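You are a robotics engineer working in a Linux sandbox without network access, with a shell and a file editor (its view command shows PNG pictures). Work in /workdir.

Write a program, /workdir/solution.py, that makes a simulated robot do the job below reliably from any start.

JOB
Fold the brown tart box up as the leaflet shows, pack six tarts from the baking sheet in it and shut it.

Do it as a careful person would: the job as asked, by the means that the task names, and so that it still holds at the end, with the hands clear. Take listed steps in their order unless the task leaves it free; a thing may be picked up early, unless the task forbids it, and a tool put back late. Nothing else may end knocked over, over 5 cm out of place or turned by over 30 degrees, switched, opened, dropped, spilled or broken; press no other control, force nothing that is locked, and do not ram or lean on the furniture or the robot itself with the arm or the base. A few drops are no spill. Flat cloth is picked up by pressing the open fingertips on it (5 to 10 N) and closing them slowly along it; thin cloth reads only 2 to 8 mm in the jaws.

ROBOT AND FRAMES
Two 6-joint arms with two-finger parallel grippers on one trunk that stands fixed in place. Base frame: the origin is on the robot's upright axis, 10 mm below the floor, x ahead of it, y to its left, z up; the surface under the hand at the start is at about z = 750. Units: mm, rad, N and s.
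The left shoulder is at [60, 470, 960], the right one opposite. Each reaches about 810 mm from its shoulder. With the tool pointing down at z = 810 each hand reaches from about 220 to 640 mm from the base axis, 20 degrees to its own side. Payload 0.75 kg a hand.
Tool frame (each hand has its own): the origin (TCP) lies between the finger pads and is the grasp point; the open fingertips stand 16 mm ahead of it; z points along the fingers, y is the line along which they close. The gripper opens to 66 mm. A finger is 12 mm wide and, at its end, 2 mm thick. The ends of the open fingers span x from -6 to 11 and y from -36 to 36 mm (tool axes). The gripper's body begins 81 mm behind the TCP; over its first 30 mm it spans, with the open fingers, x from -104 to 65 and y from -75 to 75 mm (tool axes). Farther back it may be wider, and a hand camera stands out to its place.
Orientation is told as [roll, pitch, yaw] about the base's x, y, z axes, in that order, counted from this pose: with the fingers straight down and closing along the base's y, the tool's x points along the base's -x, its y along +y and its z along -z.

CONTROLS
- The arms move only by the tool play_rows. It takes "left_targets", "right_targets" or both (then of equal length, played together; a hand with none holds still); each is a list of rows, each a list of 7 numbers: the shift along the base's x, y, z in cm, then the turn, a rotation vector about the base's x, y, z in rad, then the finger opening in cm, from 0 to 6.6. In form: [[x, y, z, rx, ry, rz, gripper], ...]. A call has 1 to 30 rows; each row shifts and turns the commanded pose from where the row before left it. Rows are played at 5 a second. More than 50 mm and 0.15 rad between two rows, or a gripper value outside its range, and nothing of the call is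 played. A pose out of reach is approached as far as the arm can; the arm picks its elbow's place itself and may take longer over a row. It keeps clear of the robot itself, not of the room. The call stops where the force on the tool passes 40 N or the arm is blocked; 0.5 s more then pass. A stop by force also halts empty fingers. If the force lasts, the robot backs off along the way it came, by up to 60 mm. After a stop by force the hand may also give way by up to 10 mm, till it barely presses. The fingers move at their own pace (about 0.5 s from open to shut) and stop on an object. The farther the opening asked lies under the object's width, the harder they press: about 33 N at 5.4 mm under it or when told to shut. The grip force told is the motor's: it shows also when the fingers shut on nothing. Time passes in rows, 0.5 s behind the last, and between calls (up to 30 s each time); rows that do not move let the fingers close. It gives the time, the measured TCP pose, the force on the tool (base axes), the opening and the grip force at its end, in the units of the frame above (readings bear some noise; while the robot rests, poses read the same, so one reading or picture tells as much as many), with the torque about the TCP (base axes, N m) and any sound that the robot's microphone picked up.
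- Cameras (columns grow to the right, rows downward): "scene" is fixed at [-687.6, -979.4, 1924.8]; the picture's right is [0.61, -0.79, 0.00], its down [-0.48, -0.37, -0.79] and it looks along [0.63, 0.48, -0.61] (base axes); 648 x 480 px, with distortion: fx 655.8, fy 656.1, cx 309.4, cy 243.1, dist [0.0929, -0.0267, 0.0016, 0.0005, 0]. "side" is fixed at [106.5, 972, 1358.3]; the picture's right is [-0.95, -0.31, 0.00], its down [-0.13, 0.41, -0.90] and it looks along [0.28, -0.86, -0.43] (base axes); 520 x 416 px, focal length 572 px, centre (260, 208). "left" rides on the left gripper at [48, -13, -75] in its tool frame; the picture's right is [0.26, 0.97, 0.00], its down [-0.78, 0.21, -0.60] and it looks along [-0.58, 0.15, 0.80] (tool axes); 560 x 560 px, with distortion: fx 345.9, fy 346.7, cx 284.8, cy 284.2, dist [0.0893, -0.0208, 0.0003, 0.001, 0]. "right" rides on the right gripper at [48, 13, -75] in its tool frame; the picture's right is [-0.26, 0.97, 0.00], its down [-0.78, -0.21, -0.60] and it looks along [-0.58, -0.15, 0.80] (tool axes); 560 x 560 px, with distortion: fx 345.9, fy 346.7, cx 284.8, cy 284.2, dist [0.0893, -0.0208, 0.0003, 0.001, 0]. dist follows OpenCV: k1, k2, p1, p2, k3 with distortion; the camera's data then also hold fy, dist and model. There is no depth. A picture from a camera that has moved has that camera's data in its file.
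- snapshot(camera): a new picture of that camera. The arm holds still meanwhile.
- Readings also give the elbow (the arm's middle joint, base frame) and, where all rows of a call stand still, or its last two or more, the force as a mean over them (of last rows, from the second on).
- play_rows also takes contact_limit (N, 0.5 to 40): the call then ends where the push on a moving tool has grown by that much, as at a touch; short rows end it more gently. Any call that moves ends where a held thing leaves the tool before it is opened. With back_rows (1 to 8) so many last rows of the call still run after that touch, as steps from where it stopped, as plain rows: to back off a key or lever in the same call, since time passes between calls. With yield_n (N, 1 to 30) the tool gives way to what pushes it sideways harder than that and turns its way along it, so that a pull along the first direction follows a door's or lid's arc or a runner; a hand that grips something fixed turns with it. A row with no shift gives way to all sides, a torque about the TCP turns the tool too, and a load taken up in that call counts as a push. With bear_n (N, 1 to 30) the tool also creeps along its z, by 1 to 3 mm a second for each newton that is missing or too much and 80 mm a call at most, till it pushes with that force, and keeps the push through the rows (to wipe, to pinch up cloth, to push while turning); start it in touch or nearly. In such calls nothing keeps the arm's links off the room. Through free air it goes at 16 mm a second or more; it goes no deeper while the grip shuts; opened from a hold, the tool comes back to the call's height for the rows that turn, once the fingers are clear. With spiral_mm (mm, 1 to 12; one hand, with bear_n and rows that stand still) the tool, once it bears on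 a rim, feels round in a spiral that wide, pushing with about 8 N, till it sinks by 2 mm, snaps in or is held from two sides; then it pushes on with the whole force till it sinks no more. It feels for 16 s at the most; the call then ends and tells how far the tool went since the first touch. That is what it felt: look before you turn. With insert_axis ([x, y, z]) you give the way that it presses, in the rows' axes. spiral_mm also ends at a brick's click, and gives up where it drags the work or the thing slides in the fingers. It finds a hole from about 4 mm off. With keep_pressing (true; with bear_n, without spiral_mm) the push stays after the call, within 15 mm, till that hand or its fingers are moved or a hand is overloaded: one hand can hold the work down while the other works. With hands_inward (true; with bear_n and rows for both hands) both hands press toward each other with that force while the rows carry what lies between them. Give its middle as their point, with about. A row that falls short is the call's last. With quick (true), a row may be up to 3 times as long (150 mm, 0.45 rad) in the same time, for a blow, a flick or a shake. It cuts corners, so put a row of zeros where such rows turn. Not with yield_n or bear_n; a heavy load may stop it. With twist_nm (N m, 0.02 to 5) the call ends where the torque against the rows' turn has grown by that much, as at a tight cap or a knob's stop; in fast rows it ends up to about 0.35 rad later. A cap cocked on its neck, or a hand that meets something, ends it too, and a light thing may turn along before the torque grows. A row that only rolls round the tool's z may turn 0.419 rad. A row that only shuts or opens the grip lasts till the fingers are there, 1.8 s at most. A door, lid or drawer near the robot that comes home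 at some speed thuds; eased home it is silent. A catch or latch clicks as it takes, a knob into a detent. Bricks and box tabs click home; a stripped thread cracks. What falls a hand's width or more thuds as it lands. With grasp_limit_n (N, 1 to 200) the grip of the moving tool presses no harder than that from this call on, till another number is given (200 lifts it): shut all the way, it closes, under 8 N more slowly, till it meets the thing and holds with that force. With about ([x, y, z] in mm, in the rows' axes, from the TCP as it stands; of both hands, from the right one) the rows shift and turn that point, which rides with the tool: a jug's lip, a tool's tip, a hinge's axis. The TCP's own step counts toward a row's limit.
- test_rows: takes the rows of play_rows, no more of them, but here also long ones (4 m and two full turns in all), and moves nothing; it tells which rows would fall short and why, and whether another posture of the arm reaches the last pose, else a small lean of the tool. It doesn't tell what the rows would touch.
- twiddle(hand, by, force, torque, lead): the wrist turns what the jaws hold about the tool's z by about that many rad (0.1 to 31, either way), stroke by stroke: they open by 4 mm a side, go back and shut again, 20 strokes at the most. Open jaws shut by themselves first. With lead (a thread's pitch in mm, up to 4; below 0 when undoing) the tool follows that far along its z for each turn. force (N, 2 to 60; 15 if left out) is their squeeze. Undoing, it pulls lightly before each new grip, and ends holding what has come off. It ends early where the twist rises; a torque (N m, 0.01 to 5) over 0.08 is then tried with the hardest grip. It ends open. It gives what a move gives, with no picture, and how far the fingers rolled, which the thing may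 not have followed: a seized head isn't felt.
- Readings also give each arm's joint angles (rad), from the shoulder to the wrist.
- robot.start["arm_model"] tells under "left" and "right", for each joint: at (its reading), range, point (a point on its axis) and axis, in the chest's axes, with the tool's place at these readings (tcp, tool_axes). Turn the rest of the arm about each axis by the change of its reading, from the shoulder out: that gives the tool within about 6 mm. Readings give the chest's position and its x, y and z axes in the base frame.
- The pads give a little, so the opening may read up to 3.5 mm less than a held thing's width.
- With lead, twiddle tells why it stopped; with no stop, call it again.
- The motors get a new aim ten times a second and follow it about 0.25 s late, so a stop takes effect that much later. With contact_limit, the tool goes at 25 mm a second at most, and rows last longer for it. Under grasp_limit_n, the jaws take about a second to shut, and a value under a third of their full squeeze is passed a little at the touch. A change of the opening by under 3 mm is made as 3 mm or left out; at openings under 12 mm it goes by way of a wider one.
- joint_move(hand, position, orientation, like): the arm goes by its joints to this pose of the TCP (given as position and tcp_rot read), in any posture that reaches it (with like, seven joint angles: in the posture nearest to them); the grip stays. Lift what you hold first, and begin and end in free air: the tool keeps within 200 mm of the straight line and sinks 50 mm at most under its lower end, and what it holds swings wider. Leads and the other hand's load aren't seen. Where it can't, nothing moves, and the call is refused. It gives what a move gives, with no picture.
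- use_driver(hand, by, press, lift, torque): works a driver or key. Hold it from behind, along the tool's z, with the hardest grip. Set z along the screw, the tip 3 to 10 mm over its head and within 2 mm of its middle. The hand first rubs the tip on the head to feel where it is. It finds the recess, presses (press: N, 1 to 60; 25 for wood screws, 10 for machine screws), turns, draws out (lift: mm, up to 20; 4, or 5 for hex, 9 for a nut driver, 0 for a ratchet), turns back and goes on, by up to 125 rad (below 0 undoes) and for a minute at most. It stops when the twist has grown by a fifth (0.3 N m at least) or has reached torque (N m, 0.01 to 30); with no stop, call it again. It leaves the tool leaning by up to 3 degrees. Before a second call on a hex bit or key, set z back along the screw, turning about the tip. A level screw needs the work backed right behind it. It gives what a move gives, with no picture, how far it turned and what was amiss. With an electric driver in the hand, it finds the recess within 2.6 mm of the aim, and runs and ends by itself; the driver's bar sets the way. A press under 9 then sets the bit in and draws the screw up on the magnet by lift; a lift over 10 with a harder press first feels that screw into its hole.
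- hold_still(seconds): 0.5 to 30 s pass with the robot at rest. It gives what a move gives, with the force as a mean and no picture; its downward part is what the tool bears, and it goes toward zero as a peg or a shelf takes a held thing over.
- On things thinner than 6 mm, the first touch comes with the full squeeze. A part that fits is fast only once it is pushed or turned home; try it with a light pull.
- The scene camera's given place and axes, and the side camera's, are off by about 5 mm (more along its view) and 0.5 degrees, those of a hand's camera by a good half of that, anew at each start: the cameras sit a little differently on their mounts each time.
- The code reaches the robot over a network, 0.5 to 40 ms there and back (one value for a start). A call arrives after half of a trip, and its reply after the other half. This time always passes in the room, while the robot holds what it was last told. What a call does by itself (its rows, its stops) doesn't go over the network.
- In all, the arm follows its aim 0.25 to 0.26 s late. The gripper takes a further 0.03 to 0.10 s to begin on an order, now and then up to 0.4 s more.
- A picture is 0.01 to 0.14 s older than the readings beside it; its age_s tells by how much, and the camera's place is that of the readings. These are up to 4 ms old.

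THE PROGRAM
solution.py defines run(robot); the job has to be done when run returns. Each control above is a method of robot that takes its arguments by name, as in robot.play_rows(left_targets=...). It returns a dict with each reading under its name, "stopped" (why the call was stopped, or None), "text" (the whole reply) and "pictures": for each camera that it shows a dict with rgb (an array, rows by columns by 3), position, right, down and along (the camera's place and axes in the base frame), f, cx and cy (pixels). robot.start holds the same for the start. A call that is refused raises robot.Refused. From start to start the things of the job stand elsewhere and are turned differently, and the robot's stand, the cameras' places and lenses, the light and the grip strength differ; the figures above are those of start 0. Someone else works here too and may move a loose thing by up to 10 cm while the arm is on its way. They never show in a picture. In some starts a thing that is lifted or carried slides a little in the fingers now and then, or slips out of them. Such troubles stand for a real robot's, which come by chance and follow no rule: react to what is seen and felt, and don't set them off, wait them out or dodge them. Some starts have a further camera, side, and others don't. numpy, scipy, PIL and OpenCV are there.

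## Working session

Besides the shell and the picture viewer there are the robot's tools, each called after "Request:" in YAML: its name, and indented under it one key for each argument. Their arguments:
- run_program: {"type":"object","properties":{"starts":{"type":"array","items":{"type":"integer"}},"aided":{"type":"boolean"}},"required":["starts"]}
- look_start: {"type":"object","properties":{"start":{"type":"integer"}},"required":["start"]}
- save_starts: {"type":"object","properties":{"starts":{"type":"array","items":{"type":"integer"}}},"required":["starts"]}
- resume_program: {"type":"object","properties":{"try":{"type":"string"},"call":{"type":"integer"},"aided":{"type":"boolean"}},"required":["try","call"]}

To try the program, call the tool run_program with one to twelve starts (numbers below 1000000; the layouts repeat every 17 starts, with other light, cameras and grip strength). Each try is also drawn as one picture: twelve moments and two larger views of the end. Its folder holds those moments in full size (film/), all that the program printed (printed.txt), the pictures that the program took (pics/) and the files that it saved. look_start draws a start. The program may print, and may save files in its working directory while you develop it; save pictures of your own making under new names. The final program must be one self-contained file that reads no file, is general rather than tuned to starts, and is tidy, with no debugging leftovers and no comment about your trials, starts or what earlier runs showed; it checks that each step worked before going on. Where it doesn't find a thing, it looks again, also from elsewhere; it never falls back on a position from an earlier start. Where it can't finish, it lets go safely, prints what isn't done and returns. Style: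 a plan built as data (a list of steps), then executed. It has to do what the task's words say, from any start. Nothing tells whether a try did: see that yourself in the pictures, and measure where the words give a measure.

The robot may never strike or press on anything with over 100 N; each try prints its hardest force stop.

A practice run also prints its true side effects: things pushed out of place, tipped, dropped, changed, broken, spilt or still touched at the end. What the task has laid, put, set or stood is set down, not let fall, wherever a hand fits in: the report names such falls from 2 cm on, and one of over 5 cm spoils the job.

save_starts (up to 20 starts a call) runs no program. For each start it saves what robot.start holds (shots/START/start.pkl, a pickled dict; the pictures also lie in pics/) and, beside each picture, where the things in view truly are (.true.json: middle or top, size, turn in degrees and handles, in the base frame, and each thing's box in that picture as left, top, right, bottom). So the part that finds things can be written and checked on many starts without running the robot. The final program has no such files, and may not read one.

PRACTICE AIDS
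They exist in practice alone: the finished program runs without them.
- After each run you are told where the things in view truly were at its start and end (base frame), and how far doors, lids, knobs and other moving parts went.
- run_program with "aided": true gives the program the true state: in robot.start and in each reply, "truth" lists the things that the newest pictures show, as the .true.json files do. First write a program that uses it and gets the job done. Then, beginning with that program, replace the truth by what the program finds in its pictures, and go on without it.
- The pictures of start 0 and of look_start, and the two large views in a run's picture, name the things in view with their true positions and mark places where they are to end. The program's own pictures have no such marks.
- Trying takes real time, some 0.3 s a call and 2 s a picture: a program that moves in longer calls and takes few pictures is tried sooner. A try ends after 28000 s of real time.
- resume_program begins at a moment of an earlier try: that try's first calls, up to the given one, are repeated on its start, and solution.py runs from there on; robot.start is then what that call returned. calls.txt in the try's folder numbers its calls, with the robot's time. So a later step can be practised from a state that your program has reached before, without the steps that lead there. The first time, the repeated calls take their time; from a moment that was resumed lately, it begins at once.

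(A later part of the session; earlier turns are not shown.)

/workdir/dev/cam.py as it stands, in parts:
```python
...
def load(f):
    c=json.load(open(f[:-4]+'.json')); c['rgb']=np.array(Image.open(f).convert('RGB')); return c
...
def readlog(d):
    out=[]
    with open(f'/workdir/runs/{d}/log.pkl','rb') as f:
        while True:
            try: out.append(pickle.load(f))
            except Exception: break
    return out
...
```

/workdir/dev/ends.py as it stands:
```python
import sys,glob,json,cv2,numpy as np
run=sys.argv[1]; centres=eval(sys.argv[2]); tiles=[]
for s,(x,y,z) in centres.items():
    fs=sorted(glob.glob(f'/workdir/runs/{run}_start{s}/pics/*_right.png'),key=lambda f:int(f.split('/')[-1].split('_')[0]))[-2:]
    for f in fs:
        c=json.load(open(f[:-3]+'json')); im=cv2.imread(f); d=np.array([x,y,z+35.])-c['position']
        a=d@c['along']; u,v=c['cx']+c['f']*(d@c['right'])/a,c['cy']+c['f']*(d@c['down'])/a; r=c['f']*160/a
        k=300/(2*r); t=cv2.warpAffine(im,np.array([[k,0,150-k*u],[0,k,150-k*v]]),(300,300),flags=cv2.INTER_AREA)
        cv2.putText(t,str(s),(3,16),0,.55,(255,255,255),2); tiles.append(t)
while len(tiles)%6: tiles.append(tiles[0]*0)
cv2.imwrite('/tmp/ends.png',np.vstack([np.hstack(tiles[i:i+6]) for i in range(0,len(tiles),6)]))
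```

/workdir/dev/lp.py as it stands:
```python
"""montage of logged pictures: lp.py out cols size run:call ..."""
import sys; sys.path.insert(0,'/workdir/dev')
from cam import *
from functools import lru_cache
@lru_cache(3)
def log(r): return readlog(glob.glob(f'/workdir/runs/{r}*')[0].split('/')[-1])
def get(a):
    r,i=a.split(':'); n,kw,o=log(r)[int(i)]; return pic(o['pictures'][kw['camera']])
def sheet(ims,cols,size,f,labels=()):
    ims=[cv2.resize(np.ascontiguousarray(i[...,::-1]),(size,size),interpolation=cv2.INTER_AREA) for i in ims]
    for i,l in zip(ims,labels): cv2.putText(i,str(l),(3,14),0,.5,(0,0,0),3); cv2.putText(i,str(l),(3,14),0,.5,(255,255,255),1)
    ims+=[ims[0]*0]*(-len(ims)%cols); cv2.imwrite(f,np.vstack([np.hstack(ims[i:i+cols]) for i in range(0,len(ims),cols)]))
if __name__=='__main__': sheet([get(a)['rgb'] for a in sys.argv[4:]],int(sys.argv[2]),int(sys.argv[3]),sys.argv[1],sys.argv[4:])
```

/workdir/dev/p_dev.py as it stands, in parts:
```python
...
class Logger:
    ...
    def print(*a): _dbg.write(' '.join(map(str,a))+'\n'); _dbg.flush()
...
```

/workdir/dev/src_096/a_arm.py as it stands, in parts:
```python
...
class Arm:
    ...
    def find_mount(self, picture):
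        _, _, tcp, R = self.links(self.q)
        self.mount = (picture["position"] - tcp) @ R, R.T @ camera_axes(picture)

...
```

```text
truly, at the start (base frame, mm): brown tart box middle [328.0, -305.0, 740.0], turned 156.0 degrees; tart middle [569.0, 31.0, 754.0], turned -89.0 degrees; brown tart box inside top [328.0, -306.0, 741.0], turned 156.0 degrees; tart middle [503.0, -11.0, 754.0], turned -52.0 degrees; tart middle [421.0, 117.0, 754.0], turned 160.0 degrees; tart middle [528.0, 95.0, 754.0], turned -163.0 degrees; tart middle [462.0, 53.0, 754.0], turned -126.0 degrees; tart middle [486.0, 159.0, 754.0], turned 123.0 degrees; tart box leaflet middle [644.0, -345.0, 871.0], turned -92.0 degrees; brown tart box left side middle [450.0, -357.0, 740.0], turned to 0.0 degrees (shut 90.0, open 0.0); brown tart box left front ear middle [492.0, -259.0, 740.0], turned to -0.0 degrees (shut 90.0, open 0.0); brown tart box front wall middle [371.0, -206.0, 740.0], turned to -0.0 degrees (shut 90.0, open 0.0); brown tart box left back ear middle [407.0, -455.0, 740.0], turned to 0.0 degrees (shut 90.0, open 0.0); brown tart box wall top middle [383.0, -180.0, 740.0], turned to -0.0 degrees (shut 90.0, open 0.0); brown tart box inner wall middle [394.0, -154.0, 740.0], turned to -0.0 degrees (shut 90.0, open 0.0); brown tart box back wall middle [286.0, -403.0, 740.0], turned to -0.0 degrees (shut 90.0, open 0.0)
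truly, at the end (base frame, mm): brown tart box middle [320.0, -66.0, 740.0], turned 180.0 degrees; tart middle [380.0, -101.0, 752.0], turned 122.0 degrees; brown tart box inside top [320.0, -68.0, 741.0], turned 180.0 degrees; tart middle [258.0, -101.0, 752.0], turned 153.0 degrees; tart middle [321.0, -106.0, 752.0], turned -154.0 degrees; tart middle [376.0, -46.0, 752.0], turned -128.0 degrees; tart middle [258.0, -40.0, 752.0], turned 159.0 degrees; tart middle [322.0, -41.0, 752.0], turned -2.0 degrees; tart box leaflet middle [644.0, -345.0, 871.0], turned -92.0 degrees; brown tart box left back ear middle [397.0, -145.0, 765.0], turned to 89.5 degrees (shut 90.0, open 0.0); brown tart box back wall middle [319.0, -149.0, 765.0], turned to 87.6 degrees (shut 90.0, open 0.0); brown tart box left lid wing middle [422.0, -71.0, 769.0], turned to 90.0 degrees (shut 90.0, open 0.0); brown tart box left side middle [426.0, -67.0, 765.0], turned to 90.3 degrees (shut 90.0, open 0.0); brown tart box lid middle [320.0, -73.0, 789.0], turned to 93.7 degrees (shut 90.0, open 0.0); brown tart box right lid wing middle [217.0, -69.0, 769.0], turned to 87.9 degrees (shut 90.0, open 0.0); brown tart box left front ear middle [398.0, 12.0, 765.0], turned to 89.6 degrees (shut 90.0, open 0.0)
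truly, parts that move: brown tart box left side turns from 90 (shut) to 0 (open) degrees: 0 at the start, 0 to 142.4 on the way, 90.3 at the end; brown tart box left front ear turns from 90 (shut) to 0 (open) degrees: -0 at the start, -16.9 to 130.7 on the way, 89.6 at the end; brown tart box front wall turns from 90 (shut) to 0 (open) degrees: -0 at the start, -0.1 to 90.6 on the way, 89.5 at the end; brown tart box left back ear turns from 90 (shut) to 0 (open) degrees: 0 at the start, -16.9 to 160.8 on the way, 89.5 at the end; brown tart box wall top turns from 90 (shut) to 0 (open) degrees: -0 at the start, -0.4 to 80 on the way, 79.7 at the end; brown tart box inner wall turns from 90 (shut) to 0 (open) degrees: -0 at the start, -0 to 140.8 on the way, 99.4 at the end; brown tart box back wall turns from 90 (shut) to 0 (open) degrees: -0 at the start, -0.4 to 90.6 on the way, 87.6 at the end; brown tart box right side turns from 90 (shut) to 0 (open) degrees: 0 at the start, 0 to 148.7 on the way, 89.5 at the end
The box is folded up, holds six tarts and is shut.

start 700012: the program ran to its end; ended at 2923 s after 1851 calls; force stops 1, the hardest at 45 N; side effects: none; picture: runs/097_start700012/film.png
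truly, at the start (base frame, mm): brown tart box middle [368.0, -193.0, 733.0], turned 163.0 degrees; tart middle [423.0, 132.0, 746.0], turned -90.0 degrees; brown tart box inside top [367.0, -195.0, 734.0], turned 163.0 degrees; tart middle [501.0, 281.0, 746.0], turned 95.0 degrees; tart middle [424.0, 207.0, 746.0], turned -16.0 degrees; tart middle [500.0, 131.0, 746.0], turned -53.0 degrees; tart middle [500.0, 206.0, 746.0], turned 21.0 degrees; tart middle [424.0, 281.0, 746.0], turned 58.0 degrees; brown tart box front wall middle [399.0, -90.0, 733.0], turned to -0.0 degrees (shut 90.0, open 0.0); brown tart box wall top middle [407.0, -63.0, 733.0], turned to -0.0 degrees (shut 90.0, open 0.0); brown tart box right front ear middle [272.0, -52.0, 733.0], turned to -0.0 degrees (shut 90.0, open 0.0); brown tart box inner wall middle [415.0, -36.0, 733.0], turned to -0.0 degrees (shut 90.0, open 0.0); brown tart box right side middle [241.0, -155.0, 733.0], turned to 0.0 degrees (shut 90.0, open 0.0); brown tart box left front ear middle [525.0, -128.0, 733.0], turned to -0.0 degrees (shut 90.0, open 0.0); brown tart box left side middle [494.0, -231.0, 733.0], turned to 0.0 degrees (shut 90.0, open 0.0); brown tart box back wall middle [337.0, -296.0, 733.0], turned to -0.0 degrees (shut 90.0, open 0.0)
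truly, at the end (base frame, mm): brown tart box middle [354.0, -28.0, 733.0], turned -179.0 degrees; tart middle [416.0, -66.0, 745.0], turned 44.0 degrees; brown tart box inside top [354.0, -30.0, 734.0], turned -179.0 degrees; tart middle [294.0, -64.0, 745.0], turned -96.0 degrees; tart middle [357.0, -64.0, 745.0], turned 34.0 degrees; tart middle [413.0, -2.0, 745.0], turned 98.0 degrees; tart middle [294.0, -1.0, 745.0], turned -91.0 degrees; tart middle [353.0, -5.0, 745.0], turned -44.0 degrees; tart box leaflet middle [653.0, -288.0, 864.0], turned -94.0 degrees; brown tart box left back ear middle [433.0, -105.0, 758.0], turned to 89.5 degrees (shut 90.0, open 0.0); brown tart box back wall middle [356.0, -111.0, 758.0], turned to 87.6 degrees (shut 90.0, open 0.0); brown tart box left lid wing middle [455.0, -30.0, 762.0], turned to 90.9 degrees (shut 90.0, open 0.0); brown tart box left side middle [460.0, -25.0, 758.0], turned to 90.0 degrees (shut 90.0, open 0.0); baking sheet middle [462.0, 206.0, 736.0], turned 0.0 degrees; brown tart box right back ear middle [278.0, -108.0, 758.0], turned to 89.5 degrees (shut 90.0, open 0.0); brown tart box lid middle [354.0, -35.0, 781.0], turned to 94.0 degrees (shut 90.0, open 0.0)
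truly, parts that move: brown tart box front wall turns from 90 (shut) to 0 (open) degrees: -0 at the start, -1.1 to 90.6 on the way, 89.5 at the end; brown tart box wall top turns from 90 (shut) to 0 (open) degrees: -0 at the start, -2.9 to 80.3 on the way, 80 at the end; brown tart box right front ear turns from 90 (shut) to 0 (open) degrees: -0 at the start, -43.9 to 149.6 on the way, 89.6 at the end; brown tart box inner wall turns from 90 (shut) to 0 (open) degrees: -0 at the start, -0 to 140.5 on the way, 99.1 at the end; brown tart box right side turns from 90 (shut) to 0 (open) degrees: 0 at the start, 0 to 150.6 on the way, 90.3 at the end; brown tart box left front ear turns from 90 (shut) to 0 (open) degrees: -0 at the start, -12.9 to 132.2 on the way, 89.6 at the end; brown tart box left side turns from 90 (shut) to 0 (open) degrees: 0 at the start, 0 to 141.4 on the way, 90 at the end; brown tart box back wall turns from 90 (shut) to 0 (open) degrees: -0 at the start, -0.1 to 90.6 on the way, 87.6 at the end
The box is folded up, holds six tarts and is shut.

start 700013: the program ran to its end; ended at 2891 s after 1697 calls; force stops 0; side effects: none; picture: runs/097_start700013/film.png
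truly, at the start (base frame, mm): brown tart box middle [330.0, -244.0, 735.0], turned 155.0 degrees; tart middle [431.0, 163.0, 749.0], turned 138.0 degrees; brown tart box inside top [330.0, -245.0, 737.0], turned 155.0 degrees; tart middle [353.0, 201.0, 749.0], turned 175.0 degrees; tart middle [398.0, 93.0, 749.0], turned -148.0 degrees; tart middle [319.0, 131.0, 749.0], turned -111.0 degrees; tart middle [465.0, 233.0, 749.0], turned 64.0 degrees; tart middle [386.0, 271.0, 749.0], turned 101.0 degrees; brown tart box wall top middle [387.0, -120.0, 735.0], turned to -0.0 degrees (shut 90.0, open 0.0); brown tart box front wall middle [375.0, -146.0, 735.0], turned to -0.0 degrees (shut 90.0, open 0.0); brown tart box inner wall middle [399.0, -94.0, 735.0], turned to -0.0 degrees (shut 90.0, open 0.0); brown tart box right front ear middle [255.0, -91.0, 735.0], turned to -0.0 degrees (shut 90.0, open 0.0); brown tart box right side middle [210.0, -189.0, 735.0], turned to 0.0 degrees (shut 90.0, open 0.0); brown tart box left front ear middle [495.0, -201.0, 735.0], turned to -0.0 degrees (shut 90.0, open 0.0); baking sheet middle [392.0, 182.0, 739.0], turned 154.0 degrees; brown tart box left side middle [451.0, -298.0, 735.0], turned to 0.0 degrees (shut 90.0, open 0.0)
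truly, at the end (base frame, mm): brown tart box middle [327.0, -52.0, 735.0], turned 175.0 degrees; tart middle [386.0, -94.0, 748.0], turned -140.0 degrees; brown tart box inside top [327.0, -53.0, 737.0], turned 175.0 degrees; tart middle [263.0, -80.0, 748.0], turned 96.0 degrees; tart middle [322.0, -85.0, 748.0], turned 103.0 degrees; tart middle [387.0, -32.0, 748.0], turned 129.0 degrees; tart middle [269.0, -21.0, 748.0], turned 55.0 degrees; tart middle [328.0, -25.0, 748.0], turned -147.0 degrees; tart box leaflet middle [624.0, -281.0, 866.0], turned -92.0 degrees; brown tart box left back ear middle [398.0, -137.0, 761.0], turned to 89.4 degrees (shut 90.0, open 0.0); brown tart box back wall middle [320.0, -134.0, 761.0], turned to 87.6 degrees (shut 90.0, open 0.0); brown tart box left lid wing middle [428.0, -65.0, 765.0], turned to 89.3 degrees (shut 90.0, open 0.0); brown tart box left side middle [433.0, -61.0, 761.0], turned to 89.4 degrees (shut 90.0, open 0.0); baking sheet middle [392.0, 182.0, 739.0], turned 154.0 degrees; brown tart box lid middle [326.0, -59.0, 785.0], turned to 93.5 degrees (shut 90.0, open 0.0); brown tart box right back ear middle [242.0, -123.0, 761.0], turned to 89.5 degrees (shut 90.0, open 0.0)
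truly, parts that move: brown tart box wall top turns from 90 (shut) to 0 (open) degrees: -0 at the start, -0.5 to 83.2 on the way, 81.7 at the end; brown tart box front wall turns from 90 (shut) to 0 (open) degrees: -0 at the start, -0.2 to 90.6 on the way, 89.5 at the end; brown tart box inner wall turns from 90 (shut) to 0 (open) degrees: -0 at the start, -0 to 149.5 on the way, 97.4 at the end; brown tart box right front ear turns from 90 (shut) to 0 (open) degrees: -0 at the start, -44.4 to 141.2 on the way, 89.6 at the end; brown tart box right side turns from 90 (shut) to 0 (open) degrees: 0 at the start, 0 to 150.8 on the way, 90 at the end; brown tart box left front ear turns from 90 (shut) to 0 (open) degrees: -0 at the start, -27 to 138.4 on the way, 89.6 at the end; brown tart box left side turns from 90 (shut) to 0 (open) degrees: 0 at the start, 0 to 146 on the way, 89.4 at the end; brown tart box back wall turns from 90 (shut) to 0 (open) degrees: -0 at the start, -0.3 to 90 on the way, 87.6 at the end
The box is folded up, holds six tarts and is shut.

start 700014: the program ran to its end; ended at 2420 s after 1519 calls; force stops 1, the hardest at 40 N; side effects: none; picture: runs/097_start700014/film.png
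truly, at the start (base frame, mm): brown tart box middle [398.0, -130.0, 742.0], turned -178.0 degrees; tart middle [464.0, 312.0, 754.0], turned 78.0 degrees; brown tart box inside top [398.0, -132.0, 743.0], turned -178.0 degrees; tart middle [568.0, 271.0, 754.0], turned 41.0 degrees; tart middle [594.0, 202.0, 754.0], turned -33.0 degrees; tart middle [543.0, 341.0, 754.0], turned 115.0 degrees; tart middle [515.0, 173.0, 754.0], turned -70.0 degrees; tart middle [489.0, 243.0, 754.0], turned 4.0 degrees; brown tart box front wall middle [395.0, -23.0, 742.0], turned to -0.0 degrees (shut 90.0, open 0.0); brown tart box wall top middle [394.0, 6.0, 742.0], turned to -0.0 degrees (shut 90.0, open 0.0); brown tart box inner wall middle [393.0, 34.0, 742.0], turned to -0.0 degrees (shut 90.0, open 0.0); brown tart box right front ear middle [263.0, -27.0, 742.0], turned to -0.0 degrees (shut 90.0, open 0.0); brown tart box right side middle [266.0, -135.0, 742.0], turned to 0.0 degrees (shut 90.0, open 0.0); baking sheet middle [529.0, 257.0, 745.0], turned 20.0 degrees; brown tart box left front ear middle [527.0, -19.0, 742.0], turned to -0.0 degrees (shut 90.0, open 0.0); brown tart box left side middle [530.0, -126.0, 742.0], turned to 0.0 degrees (shut 90.0, open 0.0)
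truly, at the end (base frame, mm): brown tart box middle [351.0, -38.0, 742.0], turned -178.0 degrees; tart middle [417.0, -77.0, 753.0], turned 6.0 degrees; brown tart box inside top [351.0, -40.0, 743.0], turned -178.0 degrees; tart middle [291.0, -75.0, 753.0], turned -1.0 degrees; tart middle [354.0, -75.0, 753.0], turned 127.0 degrees; tart middle [412.0, -12.0, 753.0], turned 42.0 degrees; tart middle [292.0, -13.0, 753.0], turned 48.0 degrees; tart middle [353.0, -12.0, 753.0], turned -60.0 degrees; brown tart box left back ear middle [431.0, -114.0, 767.0], turned to 89.6 degrees (shut 90.0, open 0.0); brown tart box back wall middle [353.0, -121.0, 767.0], turned to 87.6 degrees (shut 90.0, open 0.0); tart box leaflet middle [782.0, -207.0, 873.0], turned -96.0 degrees; brown tart box left lid wing middle [453.0, -40.0, 771.0], turned to 88.4 degrees (shut 90.0, open 0.0); brown tart box left side middle [457.0, -35.0, 767.0], turned to 89.5 degrees (shut 90.0, open 0.0); brown tart box right back ear middle [275.0, -119.0, 767.0], turned to 89.5 degrees (shut 90.0, open 0.0); brown tart box lid middle [351.0, -45.0, 791.0], turned to 93.8 degrees (shut 90.0, open 0.0); baking sheet middle [529.0, 257.0, 745.0], turned 20.0 degrees
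truly, parts that move: brown tart box front wall turns from 90 (shut) to 0 (open) degrees: -0 at the start, -0.1 to 90.7 on the way, 89.5 at the end; brown tart box wall top turns from 90 (shut) to 0 (open) degrees: -0 at the start, -0.4 to 81.9 on the way, 81.7 at the end; brown tart box inner wall turns from 90 (shut) to 0 (open) degrees: -0 at the start, -0 to 138 on the way, 97.4 at the end; brown tart box right front ear turns from 90 (shut) to 0 (open) degrees: -0 at the start, -26.2 to 148.8 on the way, 89.6 at the end; brown tart box right side turns from 90 (shut) to 0 (open) degrees: 0 at the start, 0 to 145.7 on the way, 89.8 at the end; brown tart box left front ear turns from 90 (shut) to 0 (open) degrees: -0 at the start, -20.1 to 136.2 on the way, 89.6 at the end; brown tart box left side turns from 90 (shut) to 0 (open) degrees: 0 at the start, 0 to 144.2 on the way, 89.5 at the end; brown tart box back wall turns from 90 (shut) to 0 (open) degrees: -0 at the start, -0.1 to 90.4 on the way, 87.6 at the end
The box is folded up, holds six tarts and is shut.

start 700015: the program ran to its end; ended at 2532 s after 1523 calls; force stops 2, the hardest at 40 N; side effects: none; picture: runs/097_start700015/film.png
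truly, at the start (base frame, mm): brown tart box middle [261.0, -219.0, 747.0], turned -179.0 degrees; tart middle [373.0, 194.0, 760.0], turned -57.0 degrees; brown tart box inside top [261.0, -221.0, 749.0], turned -179.0 degrees; tart middle [422.0, 251.0, 760.0], turned 17.0 degrees; tart middle [391.0, 80.0, 760.0], turned -94.0 degrees; tart middle [488.0, 194.0, 760.0], turned 54.0 degrees; tart middle [324.0, 137.0, 760.0], turned -131.0 degrees; tart middle [440.0, 137.0, 760.0], turned -20.0 degrees; brown tart box left front ear middle [392.0, -110.0, 747.0], turned to -0.0 degrees (shut 90.0, open 0.0); brown tart box front wall middle [260.0, -112.0, 747.0], turned to -0.0 degrees (shut 90.0, open 0.0); brown tart box wall top middle [259.0, -83.0, 747.0], turned to -0.0 degrees (shut 90.0, open 0.0); brown tart box inner wall middle [259.0, -55.0, 747.0], turned to -0.0 degrees (shut 90.0, open 0.0); brown tart box left side middle [393.0, -217.0, 747.0], turned to 0.0 degrees (shut 90.0, open 0.0); baking sheet middle [406.0, 166.0, 751.0], turned -41.0 degrees; brown tart box left back ear middle [395.0, -324.0, 747.0], turned to 0.0 degrees (shut 90.0, open 0.0); brown tart box back wall middle [263.0, -327.0, 747.0], turned to -0.0 degrees (shut 90.0, open 0.0)
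truly, at the end (base frame, mm): brown tart box middle [324.0, -69.0, 747.0], turned -176.0 degrees; tart middle [388.0, -104.0, 759.0], turned -171.0 degrees; brown tart box inside top [324.0, -71.0, 749.0], turned -176.0 degrees; tart middle [266.0, -113.0, 759.0], turned -40.0 degrees; tart middle [330.0, -107.0, 759.0], turned -10.0 degrees; tart middle [381.0, -38.0, 759.0], turned -56.0 degrees; tart middle [266.0, -48.0, 759.0], turned 64.0 degrees; tart middle [321.0, -42.0, 759.0], turned -86.0 degrees; tart box leaflet middle [644.0, -244.0, 879.0], turned -86.0 degrees; brown tart box left back ear middle [408.0, -141.0, 773.0], turned to 89.6 degrees (shut 90.0, open 0.0); brown tart box back wall middle [330.0, -151.0, 773.0], turned to 87.6 degrees (shut 90.0, open 0.0); brown tart box left lid wing middle [427.0, -66.0, 776.0], turned to 89.6 degrees (shut 90.0, open 0.0); brown tart box left side middle [431.0, -61.0, 773.0], turned to 89.5 degrees (shut 90.0, open 0.0); baking sheet middle [406.0, 165.0, 751.0], turned -41.0 degrees; brown tart box lid middle [325.0, -76.0, 796.0], turned to 94.2 degrees (shut 90.0, open 0.0); brown tart box right lid wing middle [223.0, -81.0, 776.0], turned to 89.1 degrees (shut 90.0, open 0.0)
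truly, parts that move: brown tart box left front ear turns from 90 (shut) to 0 (open) degrees: -0 at the start, -22.6 to 130.4 on the way, 89.6 at the end; brown tart box front wall turns from 90 (shut) to 0 (open) degrees: -0 at the start, -0.1 to 90.6 on the way, 89.5 at the end; brown tart box wall top turns from 90 (shut) to 0 (open) degrees: -0 at the start, -0.4 to 80.5 on the way, 80.4 at the end; brown tart box inner wall turns from 90 (shut) to 0 (open) degrees: -0 at the start, -0 to 143.8 on the way, 98.7 at the end; brown tart box left side turns from 90 (shut) to 0 (open) degrees: 0 at the start, 0 to 144.5 on the way, 89.5 at the end; brown tart box left back ear turns from 90 (shut) to 0 (open) degrees: 0 at the start, -22.6 to 156.4 on the way, 89.6 at the end; brown tart box back wall turns from 90 (shut) to 0 (open) degrees: -0 at the start, -0.7 to 90.5 on the way, 87.6 at the end; brown tart box lid turns from 90 (shut) to 0 (open) degrees: 0 at the start, -1.4 to 94.2 on the way, 94.2 at the end
The box is folded up, holds six tarts and is shut.

start 700016: the program ran to its end; ended at 3079 s after 1846 calls; force stops 0; side effects: none; picture: runs/097_start700016/film.png
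truly, at the start (base frame, mm): brown tart box middle [359.0, -227.0, 742.0], turned -173.0 degrees; tart middle [471.0, 154.0, 755.0], turned -17.0 degrees; brown tart box inside top [359.0, -229.0, 743.0], turned -173.0 degrees; tart middle [420.0, 87.0, 755.0], turned -91.0 degrees; tart middle [453.0, 274.0, 755.0], turned 20.0 degrees; tart middle [402.0, 207.0, 755.0], turned -54.0 degrees; tart middle [350.0, 140.0, 755.0], turned -128.0 degrees; tart middle [523.0, 220.0, 755.0], turned 57.0 degrees; brown tart box front wall middle [347.0, -121.0, 742.0], turned to -0.0 degrees (shut 90.0, open 0.0); brown tart box wall top middle [343.0, -92.0, 742.0], turned to -0.0 degrees (shut 90.0, open 0.0); brown tart box inner wall middle [340.0, -64.0, 742.0], turned to -0.0 degrees (shut 90.0, open 0.0); brown tart box right front ear middle [216.0, -136.0, 742.0], turned to -0.0 degrees (shut 90.0, open 0.0); brown tart box left front ear middle [478.0, -105.0, 742.0], turned to -0.0 degrees (shut 90.0, open 0.0); brown tart box right side middle [228.0, -243.0, 742.0], turned to 0.0 degrees (shut 90.0, open 0.0); brown tart box left side middle [491.0, -212.0, 742.0], turned to 0.0 degrees (shut 90.0, open 0.0); brown tart box back wall middle [372.0, -334.0, 742.0], turned to -0.0 degrees (shut 90.0, open 0.0)
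truly, at the end (base frame, mm): brown tart box middle [324.0, -53.0, 742.0], turned 176.0 degrees; tart middle [389.0, -95.0, 754.0], turned -18.0 degrees; brown tart box inside top [324.0, -55.0, 743.0], turned 176.0 degrees; tart middle [261.0, -84.0, 754.0], turned -134.0 degrees; tart middle [330.0, -90.0, 754.0], turned 33.0 degrees; tart middle [387.0, -35.0, 754.0], turned 47.0 degrees; tart middle [268.0, -24.0, 754.0], turned -128.0 degrees; tart middle [330.0, -26.0, 754.0], turned -81.0 degrees; tart box leaflet middle [661.0, -320.0, 873.0], turned -85.0 degrees; brown tart box left back ear middle [396.0, -137.0, 767.0], turned to 89.5 degrees (shut 90.0, open 0.0); brown tart box back wall middle [318.0, -135.0, 767.0], turned to 87.7 degrees (shut 90.0, open 0.0); brown tart box left lid wing middle [425.0, -65.0, 770.0], turned to 91.4 degrees (shut 90.0, open 0.0); brown tart box left side middle [430.0, -61.0, 767.0], turned to 90.1 degrees (shut 90.0, open 0.0); brown tart box lid middle [324.0, -60.0, 790.0], turned to 94.2 degrees (shut 90.0, open 0.0); baking sheet middle [436.0, 180.0, 745.0], turned -38.0 degrees; brown tart box left front ear middle [407.0, 20.0, 767.0], turned to 89.6 degrees (shut 90.0, open 0.0)
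truly, parts that move: brown tart box front wall turns from 90 (shut) to 0 (open) degrees: -0 at the start, -3.4 to 90.7 on the way, 89.5 at the end; brown tart box wall top turns from 90 (shut) to 0 (open) degrees: -0 at the start, -5.6 to 80.4 on the way, 80.3 at the end; brown tart box inner wall turns from 90 (shut) to 0 (open) degrees: -0 at the start, -0 to 144.3 on the way, 98.8 at the end; brown tart box right front ear turns from 90 (shut) to 0 (open) degrees: -0 at the start, -68.3 to 143.4 on the way, 89.6 at the end; brown tart box left front ear turns from 90 (shut) to 0 (open) degrees: -0 at the start, -55.9 to 134.8 on the way, 89.6 at the end; brown tart box right side turns from 90 (shut) to 0 (open) degrees: 0 at the start, 0 to 157.7 on the way, 90.8 at the end; brown tart box left side turns from 90 (shut) to 0 (open) degrees: 0 at the start, 0 to 154.1 on the way, 90.1 at the end; brown tart box back wall turns from 90 (shut) to 0 (open) degrees: -0 at the start, -1.7 to 90.4 on the way, 87.7 at the end
The box is folded up, holds six tarts and is shut.

start 170: the program ran to its end; ended at 2627 s after 1580 calls; force stops 0; side effects: none; picture: runs/097_start170/film.png
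truly, at the start (base frame, mm): brown tart box middle [293.0, -237.0, 751.0], turned 176.0 degrees; tart middle [535.0, 5.0, 764.0], turned -140.0 degrees; brown tart box inside top [293.0, -238.0, 753.0], turned 176.0 degrees; tart middle [558.0, 76.0, 764.0], turned 146.0 degrees; tart middle [460.0, 29.0, 764.0], turned -103.0 degrees; tart middle [506.0, 173.0, 764.0], turned 109.0 degrees; tart middle [483.0, 101.0, 764.0], turned -177.0 degrees; tart middle [581.0, 148.0, 764.0], turned 72.0 degrees; brown tart box front wall middle [301.0, -130.0, 751.0], turned to -0.0 degrees (shut 90.0, open 0.0); brown tart box wall top middle [303.0, -101.0, 751.0], turned to -0.0 degrees (shut 90.0, open 0.0); brown tart box inner wall middle [305.0, -72.0, 751.0], turned to -0.0 degrees (shut 90.0, open 0.0); brown tart box left front ear middle [433.0, -139.0, 751.0], turned to -0.0 degrees (shut 90.0, open 0.0); brown tart box left side middle [425.0, -246.0, 751.0], turned to 0.0 degrees (shut 90.0, open 0.0); baking sheet middle [520.0, 89.0, 755.0], turned 162.0 degrees; brown tart box back wall middle [285.0, -344.0, 751.0], turned to -0.0 degrees (shut 90.0, open 0.0); brown tart box left back ear middle [417.0, -353.0, 751.0], turned to 0.0 degrees (shut 90.0, open 0.0)
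truly, at the end (base frame, mm): brown tart box middle [316.0, -115.0, 751.0], turned 179.0 degrees; tart middle [378.0, -156.0, 763.0], turned -100.0 degrees; brown tart box inside top [316.0, -117.0, 753.0], turned 179.0 degrees; tart middle [254.0, -150.0, 763.0], turned 39.0 degrees; tart middle [317.0, -154.0, 763.0], turned -165.0 degrees; tart middle [377.0, -91.0, 763.0], turned 45.0 degrees; tart middle [257.0, -91.0, 763.0], turned -131.0 degrees; tart middle [322.0, -88.0, 763.0], turned -98.0 degrees; brown tart box left back ear middle [393.0, -195.0, 777.0], turned to 89.5 degrees (shut 90.0, open 0.0); tart box leaflet middle [723.0, -306.0, 883.0], turned -101.0 degrees; brown tart box back wall middle [315.0, -198.0, 777.0], turned to 87.7 degrees (shut 90.0, open 0.0); brown tart box left lid wing middle [418.0, -121.0, 779.0], turned to 90.3 degrees (shut 90.0, open 0.0); brown tart box left side middle [423.0, -117.0, 777.0], turned to 89.7 degrees (shut 90.0, open 0.0); brown tart box lid middle [316.0, -122.0, 799.0], turned to 94.8 degrees (shut 90.0, open 0.0); brown tart box right lid wing middle [215.0, -118.0, 779.0], turned to 91.8 degrees (shut 90.0, open 0.0); brown tart box left front ear middle [395.0, -38.0, 777.0], turned to 89.6 degrees (shut 90.0, open 0.0)
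truly, parts that move: brown tart box front wall turns from 90 (shut) to 0 (open) degrees: -0 at the start, -0.1 to 90.6 on the way, 89.5 at the end; brown tart box wall top turns from 90 (shut) to 0 (open) degrees: -0 at the start, -0.5 to 80.7 on the way, 79.9 at the end; brown tart box inner wall turns from 90 (shut) to 0 (open) degrees: -0 at the start, -0 to 146.4 on the way, 99.1 at the end; brown tart box left front ear turns from 90 (shut) to 0 (open) degrees: -0 at the start, -14.7 to 136.5 on the way, 89.6 at the end; brown tart box left side turns from 90 (shut) to 0 (open) degrees: 0 at the start, 0 to 141.7 on the way, 89.7 at the end; brown tart box back wall turns from 90 (shut) to 0 (open) degrees: -0 at the start, -1.7 to 90.1 on the way, 87.7 at the end; brown tart box left back ear turns from 90 (shut) to 0 (open) degrees: 0 at the start, -14.7 to 158.5 on the way, 89.5 at the end; brown tart box lid turns from 90 (shut) to 0 (open) degrees: 0 at the start, -2.2 to 94.8 on the way, 94.8 at the end
The box is folded up, holds six tarts and is shut.

start 176: the program ran to its end; ended at 2946 s after 1785 calls; force stops 1, the hardest at 42 N; side effects: none; picture: runs/097_start176/film.png
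truly, at the start (base frame, mm): brown tart box middle [261.0, -219.0, 747.0], turned -179.0 degrees; tart middle [373.0, 194.0, 760.0], turned -57.0 degrees; brown tart box inside top [261.0, -221.0, 749.0], turned -179.0 degrees; tart middle [422.0, 251.0, 760.0], turned 17.0 degrees; tart middle [391.0, 80.0, 760.0], turned -94.0 degrees; tart middle [488.0, 194.0, 760.0], turned 54.0 degrees; tart middle [324.0, 137.0, 760.0], turned -131.0 degrees; tart middle [440.0, 137.0, 760.0], turned -20.0 degrees; brown tart box wall top middle [259.0, -83.0, 747.0], turned to -0.0 degrees (shut 90.0, open 0.0); brown tart box front wall middle [260.0, -112.0, 747.0], turned to -0.0 degrees (shut 90.0, open 0.0); brown tart box inner wall middle [259.0, -55.0, 747.0], turned to -0.0 degrees (shut 90.0, open 0.0); baking sheet middle [406.0, 166.0, 751.0], turned -41.0 degrees; brown tart box left front ear middle [392.0, -110.0, 747.0], turned to -0.0 degrees (shut 90.0, open 0.0); brown tart box right front ear middle [128.0, -114.0, 747.0], turned to -0.0 degrees (shut 90.0, open 0.0); brown tart box left side middle [393.0, -217.0, 747.0], turned to 0.0 degrees (shut 90.0, open 0.0); brown tart box right side middle [129.0, -221.0, 747.0], turned to -0.0 degrees (shut 90.0, open 0.0)
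truly, at the end (base frame, mm): brown tart box middle [326.0, -71.0, 747.0], turned -175.0 degrees; tart middle [390.0, -106.0, 759.0], turned -160.0 degrees; brown tart box inside top [326.0, -73.0, 749.0], turned -175.0 degrees; tart middle [268.0, -114.0, 759.0], turned -116.0 degrees; tart middle [332.0, -110.0, 759.0], turned -9.0 degrees; tart middle [381.0, -39.0, 759.0], turned 17.0 degrees; tart middle [265.0, -50.0, 759.0], turned 64.0 degrees; tart middle [324.0, -46.0, 759.0], turned -83.0 degrees; tart box leaflet middle [644.0, -244.0, 879.0], turned -86.0 degrees; brown tart box left back ear middle [411.0, -143.0, 773.0], turned to 89.6 degrees (shut 90.0, open 0.0); brown tart box back wall middle [333.0, -154.0, 773.0], turned to 87.6 degrees (shut 90.0, open 0.0); brown tart box right back ear middle [255.0, -156.0, 773.0], turned to 89.5 degrees (shut 90.0, open 0.0); brown tart box left lid wing middle [428.0, -67.0, 776.0], turned to 90.8 degrees (shut 90.0, open 0.0); baking sheet middle [406.0, 166.0, 751.0], turned -41.0 degrees; brown tart box lid middle [327.0, -78.0, 796.0], turned to 94.2 degrees (shut 90.0, open 0.0); brown tart box left side middle [433.0, -62.0, 773.0], turned to 89.5 degrees (shut 90.0, open 0.0)
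truly, parts that move: brown tart box wall top turns from 90 (shut) to 0 (open) degrees: -0 at the start, -1.6 to 81 on the way, 80.7 at the end; brown tart box front wall turns from 90 (shut) to 0 (open) degrees: -0 at the start, -0.3 to 90.6 on the way, 89.5 at the end; brown tart box inner wall turns from 90 (shut) to 0 (open) degrees: -0 at the start, -0 to 146.5 on the way, 98.4 at the end; brown tart box left front ear turns from 90 (shut) to 0 (open) degrees: -0 at the start, -24.5 to 130.2 on the way, 89.6 at the end; brown tart box right front ear turns from 90 (shut) to 0 (open) degrees: -0 at the start, -28 to 150 on the way, 89.6 at the end; brown tart box left side turns from 90 (shut) to 0 (open) degrees: 0 at the start, 0 to 145.1 on the way, 89.5 at the end; brown tart box right side turns from 90 (shut) to 0 (open) degrees: -0 at the start, -0 to 146.9 on the way, 89.6 at the end; brown tart box back wall turns from 90 (shut) to 0 (open) degrees: -0 at the start, -0.2 to 89.8 on the way, 87.6 at the end
The box is folded up, holds six tarts and is shut.

start 178: the program ran to its end; ended at 2564 s after 1584 calls; force stops 0; side effects: none; picture: runs/097_start178/film.png
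truly, at the start (base frame, mm): brown tart box middle [441.0, -288.0, 742.0], turned -169.0 degrees; tart middle [383.0, 31.0, 755.0], turned 153.0 degrees; brown tart box inside top [441.0, -290.0, 743.0], turned -169.0 degrees; tart middle [462.0, 38.0, 755.0], turned 79.0 degrees; tart middle [535.0, 128.0, 755.0], turned 42.0 degrees; tart middle [376.0, 115.0, 755.0], turned -170.0 degrees; tart middle [542.0, 45.0, 755.0], turned 5.0 degrees; tart middle [455.0, 122.0, 755.0], turned 116.0 degrees; brown tart box right front ear middle [290.0, -208.0, 742.0], turned to -0.0 degrees (shut 90.0, open 0.0); brown tart box right side middle [311.0, -314.0, 742.0], turned to 0.0 degrees (shut 90.0, open 0.0); brown tart box front wall middle [420.0, -183.0, 742.0], turned to -0.0 degrees (shut 90.0, open 0.0); brown tart box wall top middle [414.0, -155.0, 742.0], turned to -0.0 degrees (shut 90.0, open 0.0); baking sheet middle [459.0, 80.0, 746.0], turned 95.0 degrees; brown tart box inner wall middle [409.0, -127.0, 742.0], turned to -0.0 degrees (shut 90.0, open 0.0); brown tart box right back ear middle [332.0, -418.0, 742.0], turned to 0.0 degrees (shut 90.0, open 0.0); brown tart box back wall middle [461.0, -393.0, 742.0], turned to -0.0 degrees (shut 90.0, open 0.0)
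truly, at the end (base frame, mm): brown tart box middle [365.0, -118.0, 742.0], turned -177.0 degrees; tart middle [431.0, -156.0, 754.0], turned 174.0 degrees; brown tart box inside top [365.0, -120.0, 743.0], turned -177.0 degrees; tart middle [307.0, -161.0, 754.0], turned 49.0 degrees; tart middle [373.0, -155.0, 754.0], turned 64.0 degrees; tart middle [424.0, -91.0, 754.0], turned -12.0 degrees; tart middle [305.0, -94.0, 754.0], turned 91.0 degrees; tart middle [362.0, -91.0, 754.0], turned -167.0 degrees; tart box leaflet middle [758.0, -393.0, 873.0], turned -89.0 degrees; brown tart box left back ear middle [448.0, -192.0, 768.0], turned to 89.6 degrees (shut 90.0, open 0.0); brown tart box back wall middle [370.0, -200.0, 768.0], turned to 87.9 degrees (shut 90.0, open 0.0); brown tart box left lid wing middle [468.0, -117.0, 770.0], turned to 88.0 degrees (shut 90.0, open 0.0); brown tart box left side middle [472.0, -112.0, 768.0], turned to 89.8 degrees (shut 90.0, open 0.0); brown tart box right back ear middle [292.0, -200.0, 768.0], turned to 90.2 degrees (shut 90.0, open 0.0); brown tart box lid middle [366.0, -125.0, 790.0], turned to 94.6 degrees (shut 90.0, open 0.0); brown tart box right lid wing middle [265.0, -128.0, 770.0], turned to 93.6 degrees (shut 90.0, open 0.0)
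truly, parts that move: brown tart box right front ear turns from 90 (shut) to 0 (open) degrees: -0 at the start, -28.4 to 147.3 on the way, 89.6 at the end; brown tart box right side turns from 90 (shut) to 0 (open) degrees: 0 at the start, 0 to 147.1 on the way, 89.6 at the end; brown tart box front wall turns from 90 (shut) to 0 (open) degrees: -0 at the start, -0.1 to 90.6 on the way, 89.5 at the end; brown tart box wall top turns from 90 (shut) to 0 (open) degrees: -0 at the start, -0.8 to 79.8 on the way, 79.2 at the end; brown tart box inner wall turns from 90 (shut) to 0 (open) degrees: -0 at the start, -0 to 150.3 on the way, 99.9 at the end; brown tart box right back ear turns from 90 (shut) to 0 (open) degrees: 0 at the start, -28.4 to 165.4 on the way, 90.2 at the end; brown tart box back wall turns from 90 (shut) to 0 (open) degrees: -0 at the start, -0.1 to 89.9 on the way, 87.9 at the end; brown tart box left front ear turns from 90 (shut) to 0 (open) degrees: -0 at the start, -25.3 to 137.7 on the way, 89.6 at the end
The box is folded up, holds six tarts and is shut.
```

```bash
cd /workdir; python3 dev/ends.py 097 "{700000:(353,-116,742),700009:(313,-116,751),700010:(357,-44,732),700011:(320,-66,740),700012:(354,-28,733),700013:(327,-52,735),700014:(351,-38,742),700015:(324,-69,747),700016:(324,-53,742),170:(316,-115,751),176:(326,-71,747),178:(365,-118,742)}"; python3 -c "
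import cv2; im=cv2.imread('/tmp/ends.png'); cv2.imwrite('/tmp/ends.png',cv2.resize(im,None,fx=.75,fy=.75,interpolation=cv2.INTER_AREA))"; cat dev/lastpics.py; tail -270 runs/097_start700009/calls.txt | awk '{printf "%s", ($4=="play_rows"?"p":($4=="snapshot"?"S("$1")":($4=="hold_still"?"h":"J")))}'; echo; ls runs/097_start700009/pics/*.png | sed 's/.*\///' | sort -n | tail -48 | tr '\n' ' '
```

```text
import sys,glob,cv2,numpy as np
run,a,b=sys.argv[1],int(sys.argv[2]),int(sys.argv[3]); size=int(sys.argv[4]) if len(sys.argv)>4 else 280; cols=1700//size
fs=sorted(glob.glob(f'/workdir/runs/{run}/pics/*.png'),key=lambda f:int(f.split('/')[-1].split('_')[0]))
fs=[f for f in fs if a<=int(f.split('/')[-1].split('_')[0])<=b]; tiles=[]
for f in fs:
    t=cv2.resize(cv2.imread(f),(size,size),interpolation=cv2.INTER_AREA); cv2.putText(t,f.split('/')[-1][:-4],(3,16),0,.5,(255,255,255),2); tiles.append(t)
while len(tiles)%cols: tiles.append(tiles[0]*0)
cv2.imwrite('/tmp/p.png',np.vstack([np.hstack(tiles[i:i+cols]) for i in range(0,len(tiles),cols)]))
hppphS(1247)phS(1250)pphS(1254)phS(1257)hS(1259)phS(1262)phS(1265)phS(1268)phS(1271)pphpppppppppphS(1286)phS(1289)hS(1291)phS(1294)phS(1297)phS(1300)phS(1303)pphpppppppppphS(1318)phS(1321)hS(1323)phS(1326)phS(1329)phS(1332)phS(1335)pphpppppppppphS(1350)phS(1353)hS(1355)phS(1358)phS(1361)phS(1364)phS(1367)pphpppppppppphS(1382)phS(1385)hS(1387)phS(1390)phS(1393)phS(1396)phS(1399)pphpppppppppphS(1414)phS(1417)hS(1419)phS(1422)phS(1425)phS(1428)phS(1431)phS(1434)phS(1437)phS(1440)phS(1443)pphpppppppppphS(1458)phS(1461)hS(1463)pphS(1467)ppphppphS(1476)phS(1479)pphS(1483)pppppppphS(1493)pppppppphpppphS(1508)phS(1511)
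1361_left.png 1363_left.png 1366_left.png 1369_left.png 1372_left.png 1375_left.png 1390_left.png 1393_left.png 1395_left.png 1398_left.png 1401_left.png 1404_left.png 1408_left.png 1423_left.png 1426_left.png 1428_left.png 1431_left.png 1434_left.png 1437_left.png 1440_left.png 1455_left.png 1458_left.png 1460_left.png 1463_left.png 1466_left.png 1469_left.png 1472_left.png 1487_left.png 1490_left.png 1493_left.png 1496_left.png 1499_left.png 1502_left.png 1505_left.png 1508_left.png 1511_left.png 1514_left.png 1517_left.png 1532_left.png 1535_left.png 1537_left.png 1541_right.png 1550_right.png 1553_right.png 1557_left.png 1567_left.png 1583_right.png 1586_right.png 
```

View /tmp/ends.png

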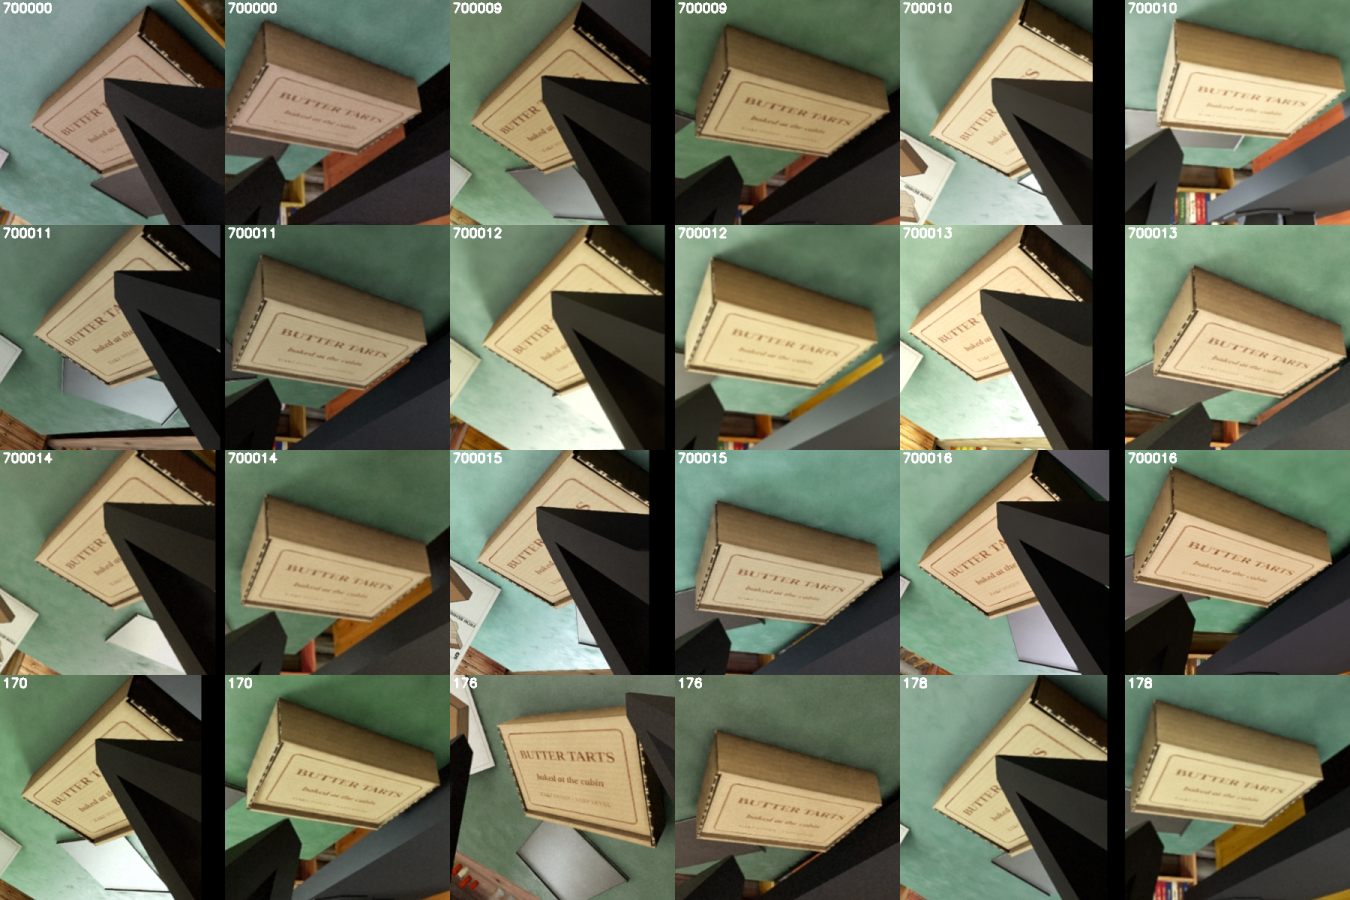

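```bash
cd /workdir; cat > dev/packpics.py <<'EOF'
"""packpics.py RUN_startS x,y,z half n1,n2,...: top-down crops of left-hand pictures"""
import sys,json,cv2,numpy as np
run=sys.argv[1]; c0=np.array(eval(sys.argv[2]),float); half=float(sys.argv[3]); tiles=[]; N=int(sys.argv[5]) if len(sys.argv)>5 else 330
for n in sys.argv[4].split(','):
    f=f'/workdir/runs/{run}/pics/{n}_left.png'; c=json.load(open(f[:-3]+'json')); im=cv2.imread(f); d=c0-c['position']
    a=d@c['along']; u,v=c['cx']+c['f']*(d@c['right'])/a,c['cy']+c['f']*(d@c['down'])/a; r=c['f']*half/a
    k=N/(2*r); t=cv2.warpAffine(im,np.array([[k,0,N/2-k*u],[0,k,N/2-k*v]]),(N,N),flags=cv2.INTER_CUBIC) if half else cv2.resize(im,(N,N),interpolation=cv2.INTER_AREA)
    cv2.putText(t,n,(3,16),0,.55,(255,255,255),2); tiles.append(t)
while len(tiles)%4: tiles.append(tiles[0]*0)
cv2.imwrite('/tmp/p.png',np.vstack([np.hstack(tiles[i:i+4]) for i in range(0,len(tiles),4)]))
EOF
python3 dev/packpics.py 097_start700009 315,-116,775 125 1363,1395,1428,1460,1493,1537,1557,1567
```

```text
(no output)
```

View /tmp/p.png

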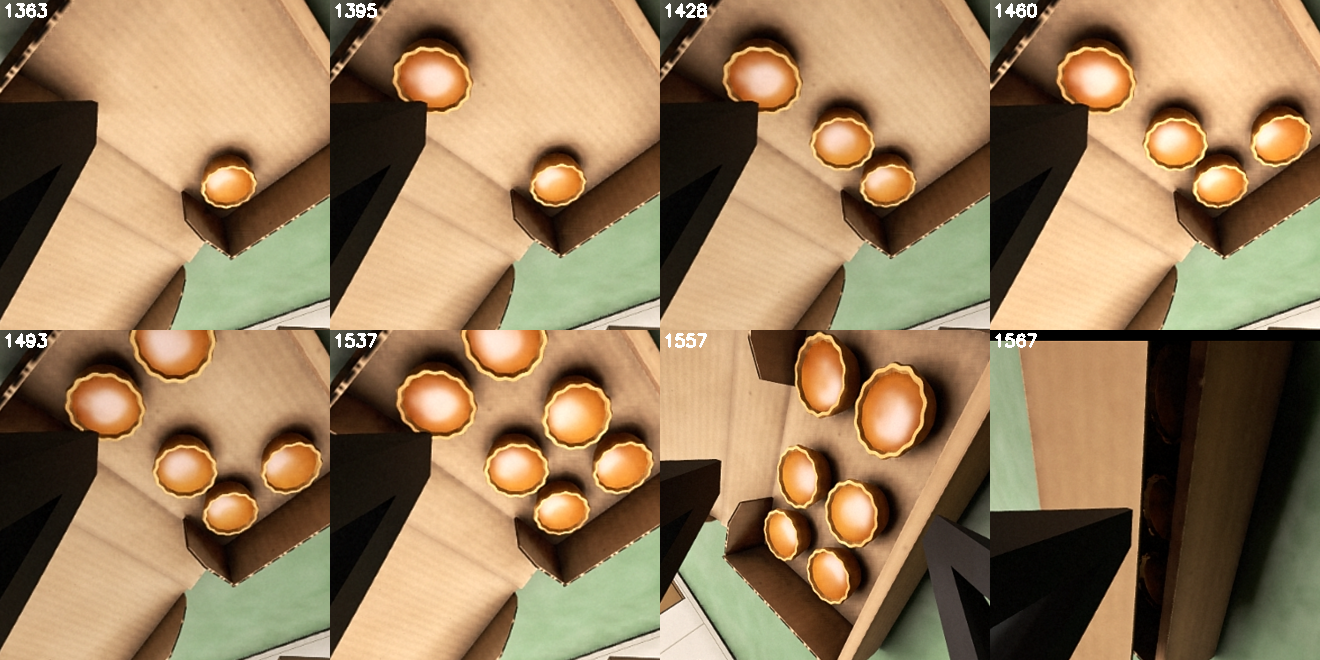

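```bash
cd /workdir; python3 dev/packpics.py 097_start700009 315,-116,775 0.0000 1343,1375,1408,1440,1472,1517 300 2>/dev/null; cat > dev/tartmoves.py <<'EOF'
"""tartmoves.py RUNS: per transfer, how tarts moved in descent / set-down / release, and force changes"""
from S import *
rows=[]
for r in sys.argv[1:]:
  for d in sorted(glob.glob(f'/workdir/runs/{r}_*')):
    L=readlog(d[14:]); T=lambda i:np.array([t['centre']+[t['tilt']] for t in L[i][2].get('truth',[]) if t['name']=='tart']).reshape(-1,4)
    def moved(i,j):
        a,b=T(i),T(j)
        return np.sort(cdist(a[:,:3],b[:,:3]).min(1))[::-1] if len(a)==len(b)>0 else np.array([-1,-1])
    g=[i for i,(n,kw,o) in enumerate(L) if kw.get('grasp_limit_n')==3.0 and 'left_targets' in kw]
    firsts=[i for i in g if i-1 not in g and i-2 not in g]; lasts=[i for i in g if i+1 not in g and i+2 not in g]
    for k,(a,b) in enumerate(zip(firsts,lasts)):
        F=lambda i:np.array(L[i][2]['left_ft_force'])
        rows.append((d[14:],k,moved(a-2,a-1)[0],moved(a-1,a+1)[0],F(a-1)[2]-F(a-3)[2],F(a+1)[2]-F(a-3)[2],max(L[i][2]['left_gripper_force'] for i in range(a,b+1)),np.r_[moved(b-1,b),0][1],F(b)[2]-F(b-1)[2],moved(b,b+3)[0],L[a+1][2]['left_finger_gap']))
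A=np.array([r[2:] for r in rows]); names='descent closing dFz_down dFz_shut grip neighbour dFz_set release gap'.split()
print(len(A))
for n,c in zip(names,A.T): print(n,np.percentile(c,[0,10,50,90,97,100]).round(1),[rows[i][:2] for i in np.argsort(-c)[:3]])
EOF
cd dev; python3 tartmoves.py 094 095
```

```text
Traceback (most recent call last):
  File "/workdir/dev/tartmoves.py", line 14, in <module>
    rows.append((d[14:],k,moved(a-2,a-1)[0],moved(a-1,a+1)[0],F(a-1)[2]-F(a-3)[2],F(a+1)[2]-F(a-3)[2],max(L[i][2]['left_gripper_force'] for i in range(a,b+1)),np.r_[moved(b-1,b),0][1],F(b)[2]-F(b-1)[2],moved(b,b+3)[0],L[a+1][2]['left_finger_gap']))
                                                                        ~^^^^^
  File "/workdir/dev/tartmoves.py", line 13, in <lambda>
    F=lambda i:np.array(L[i][2]['left_ft_force'])
                        ~~~~~~~^^^^^^^^^^^^^^^^^
KeyError: 'left_ft_force'
```

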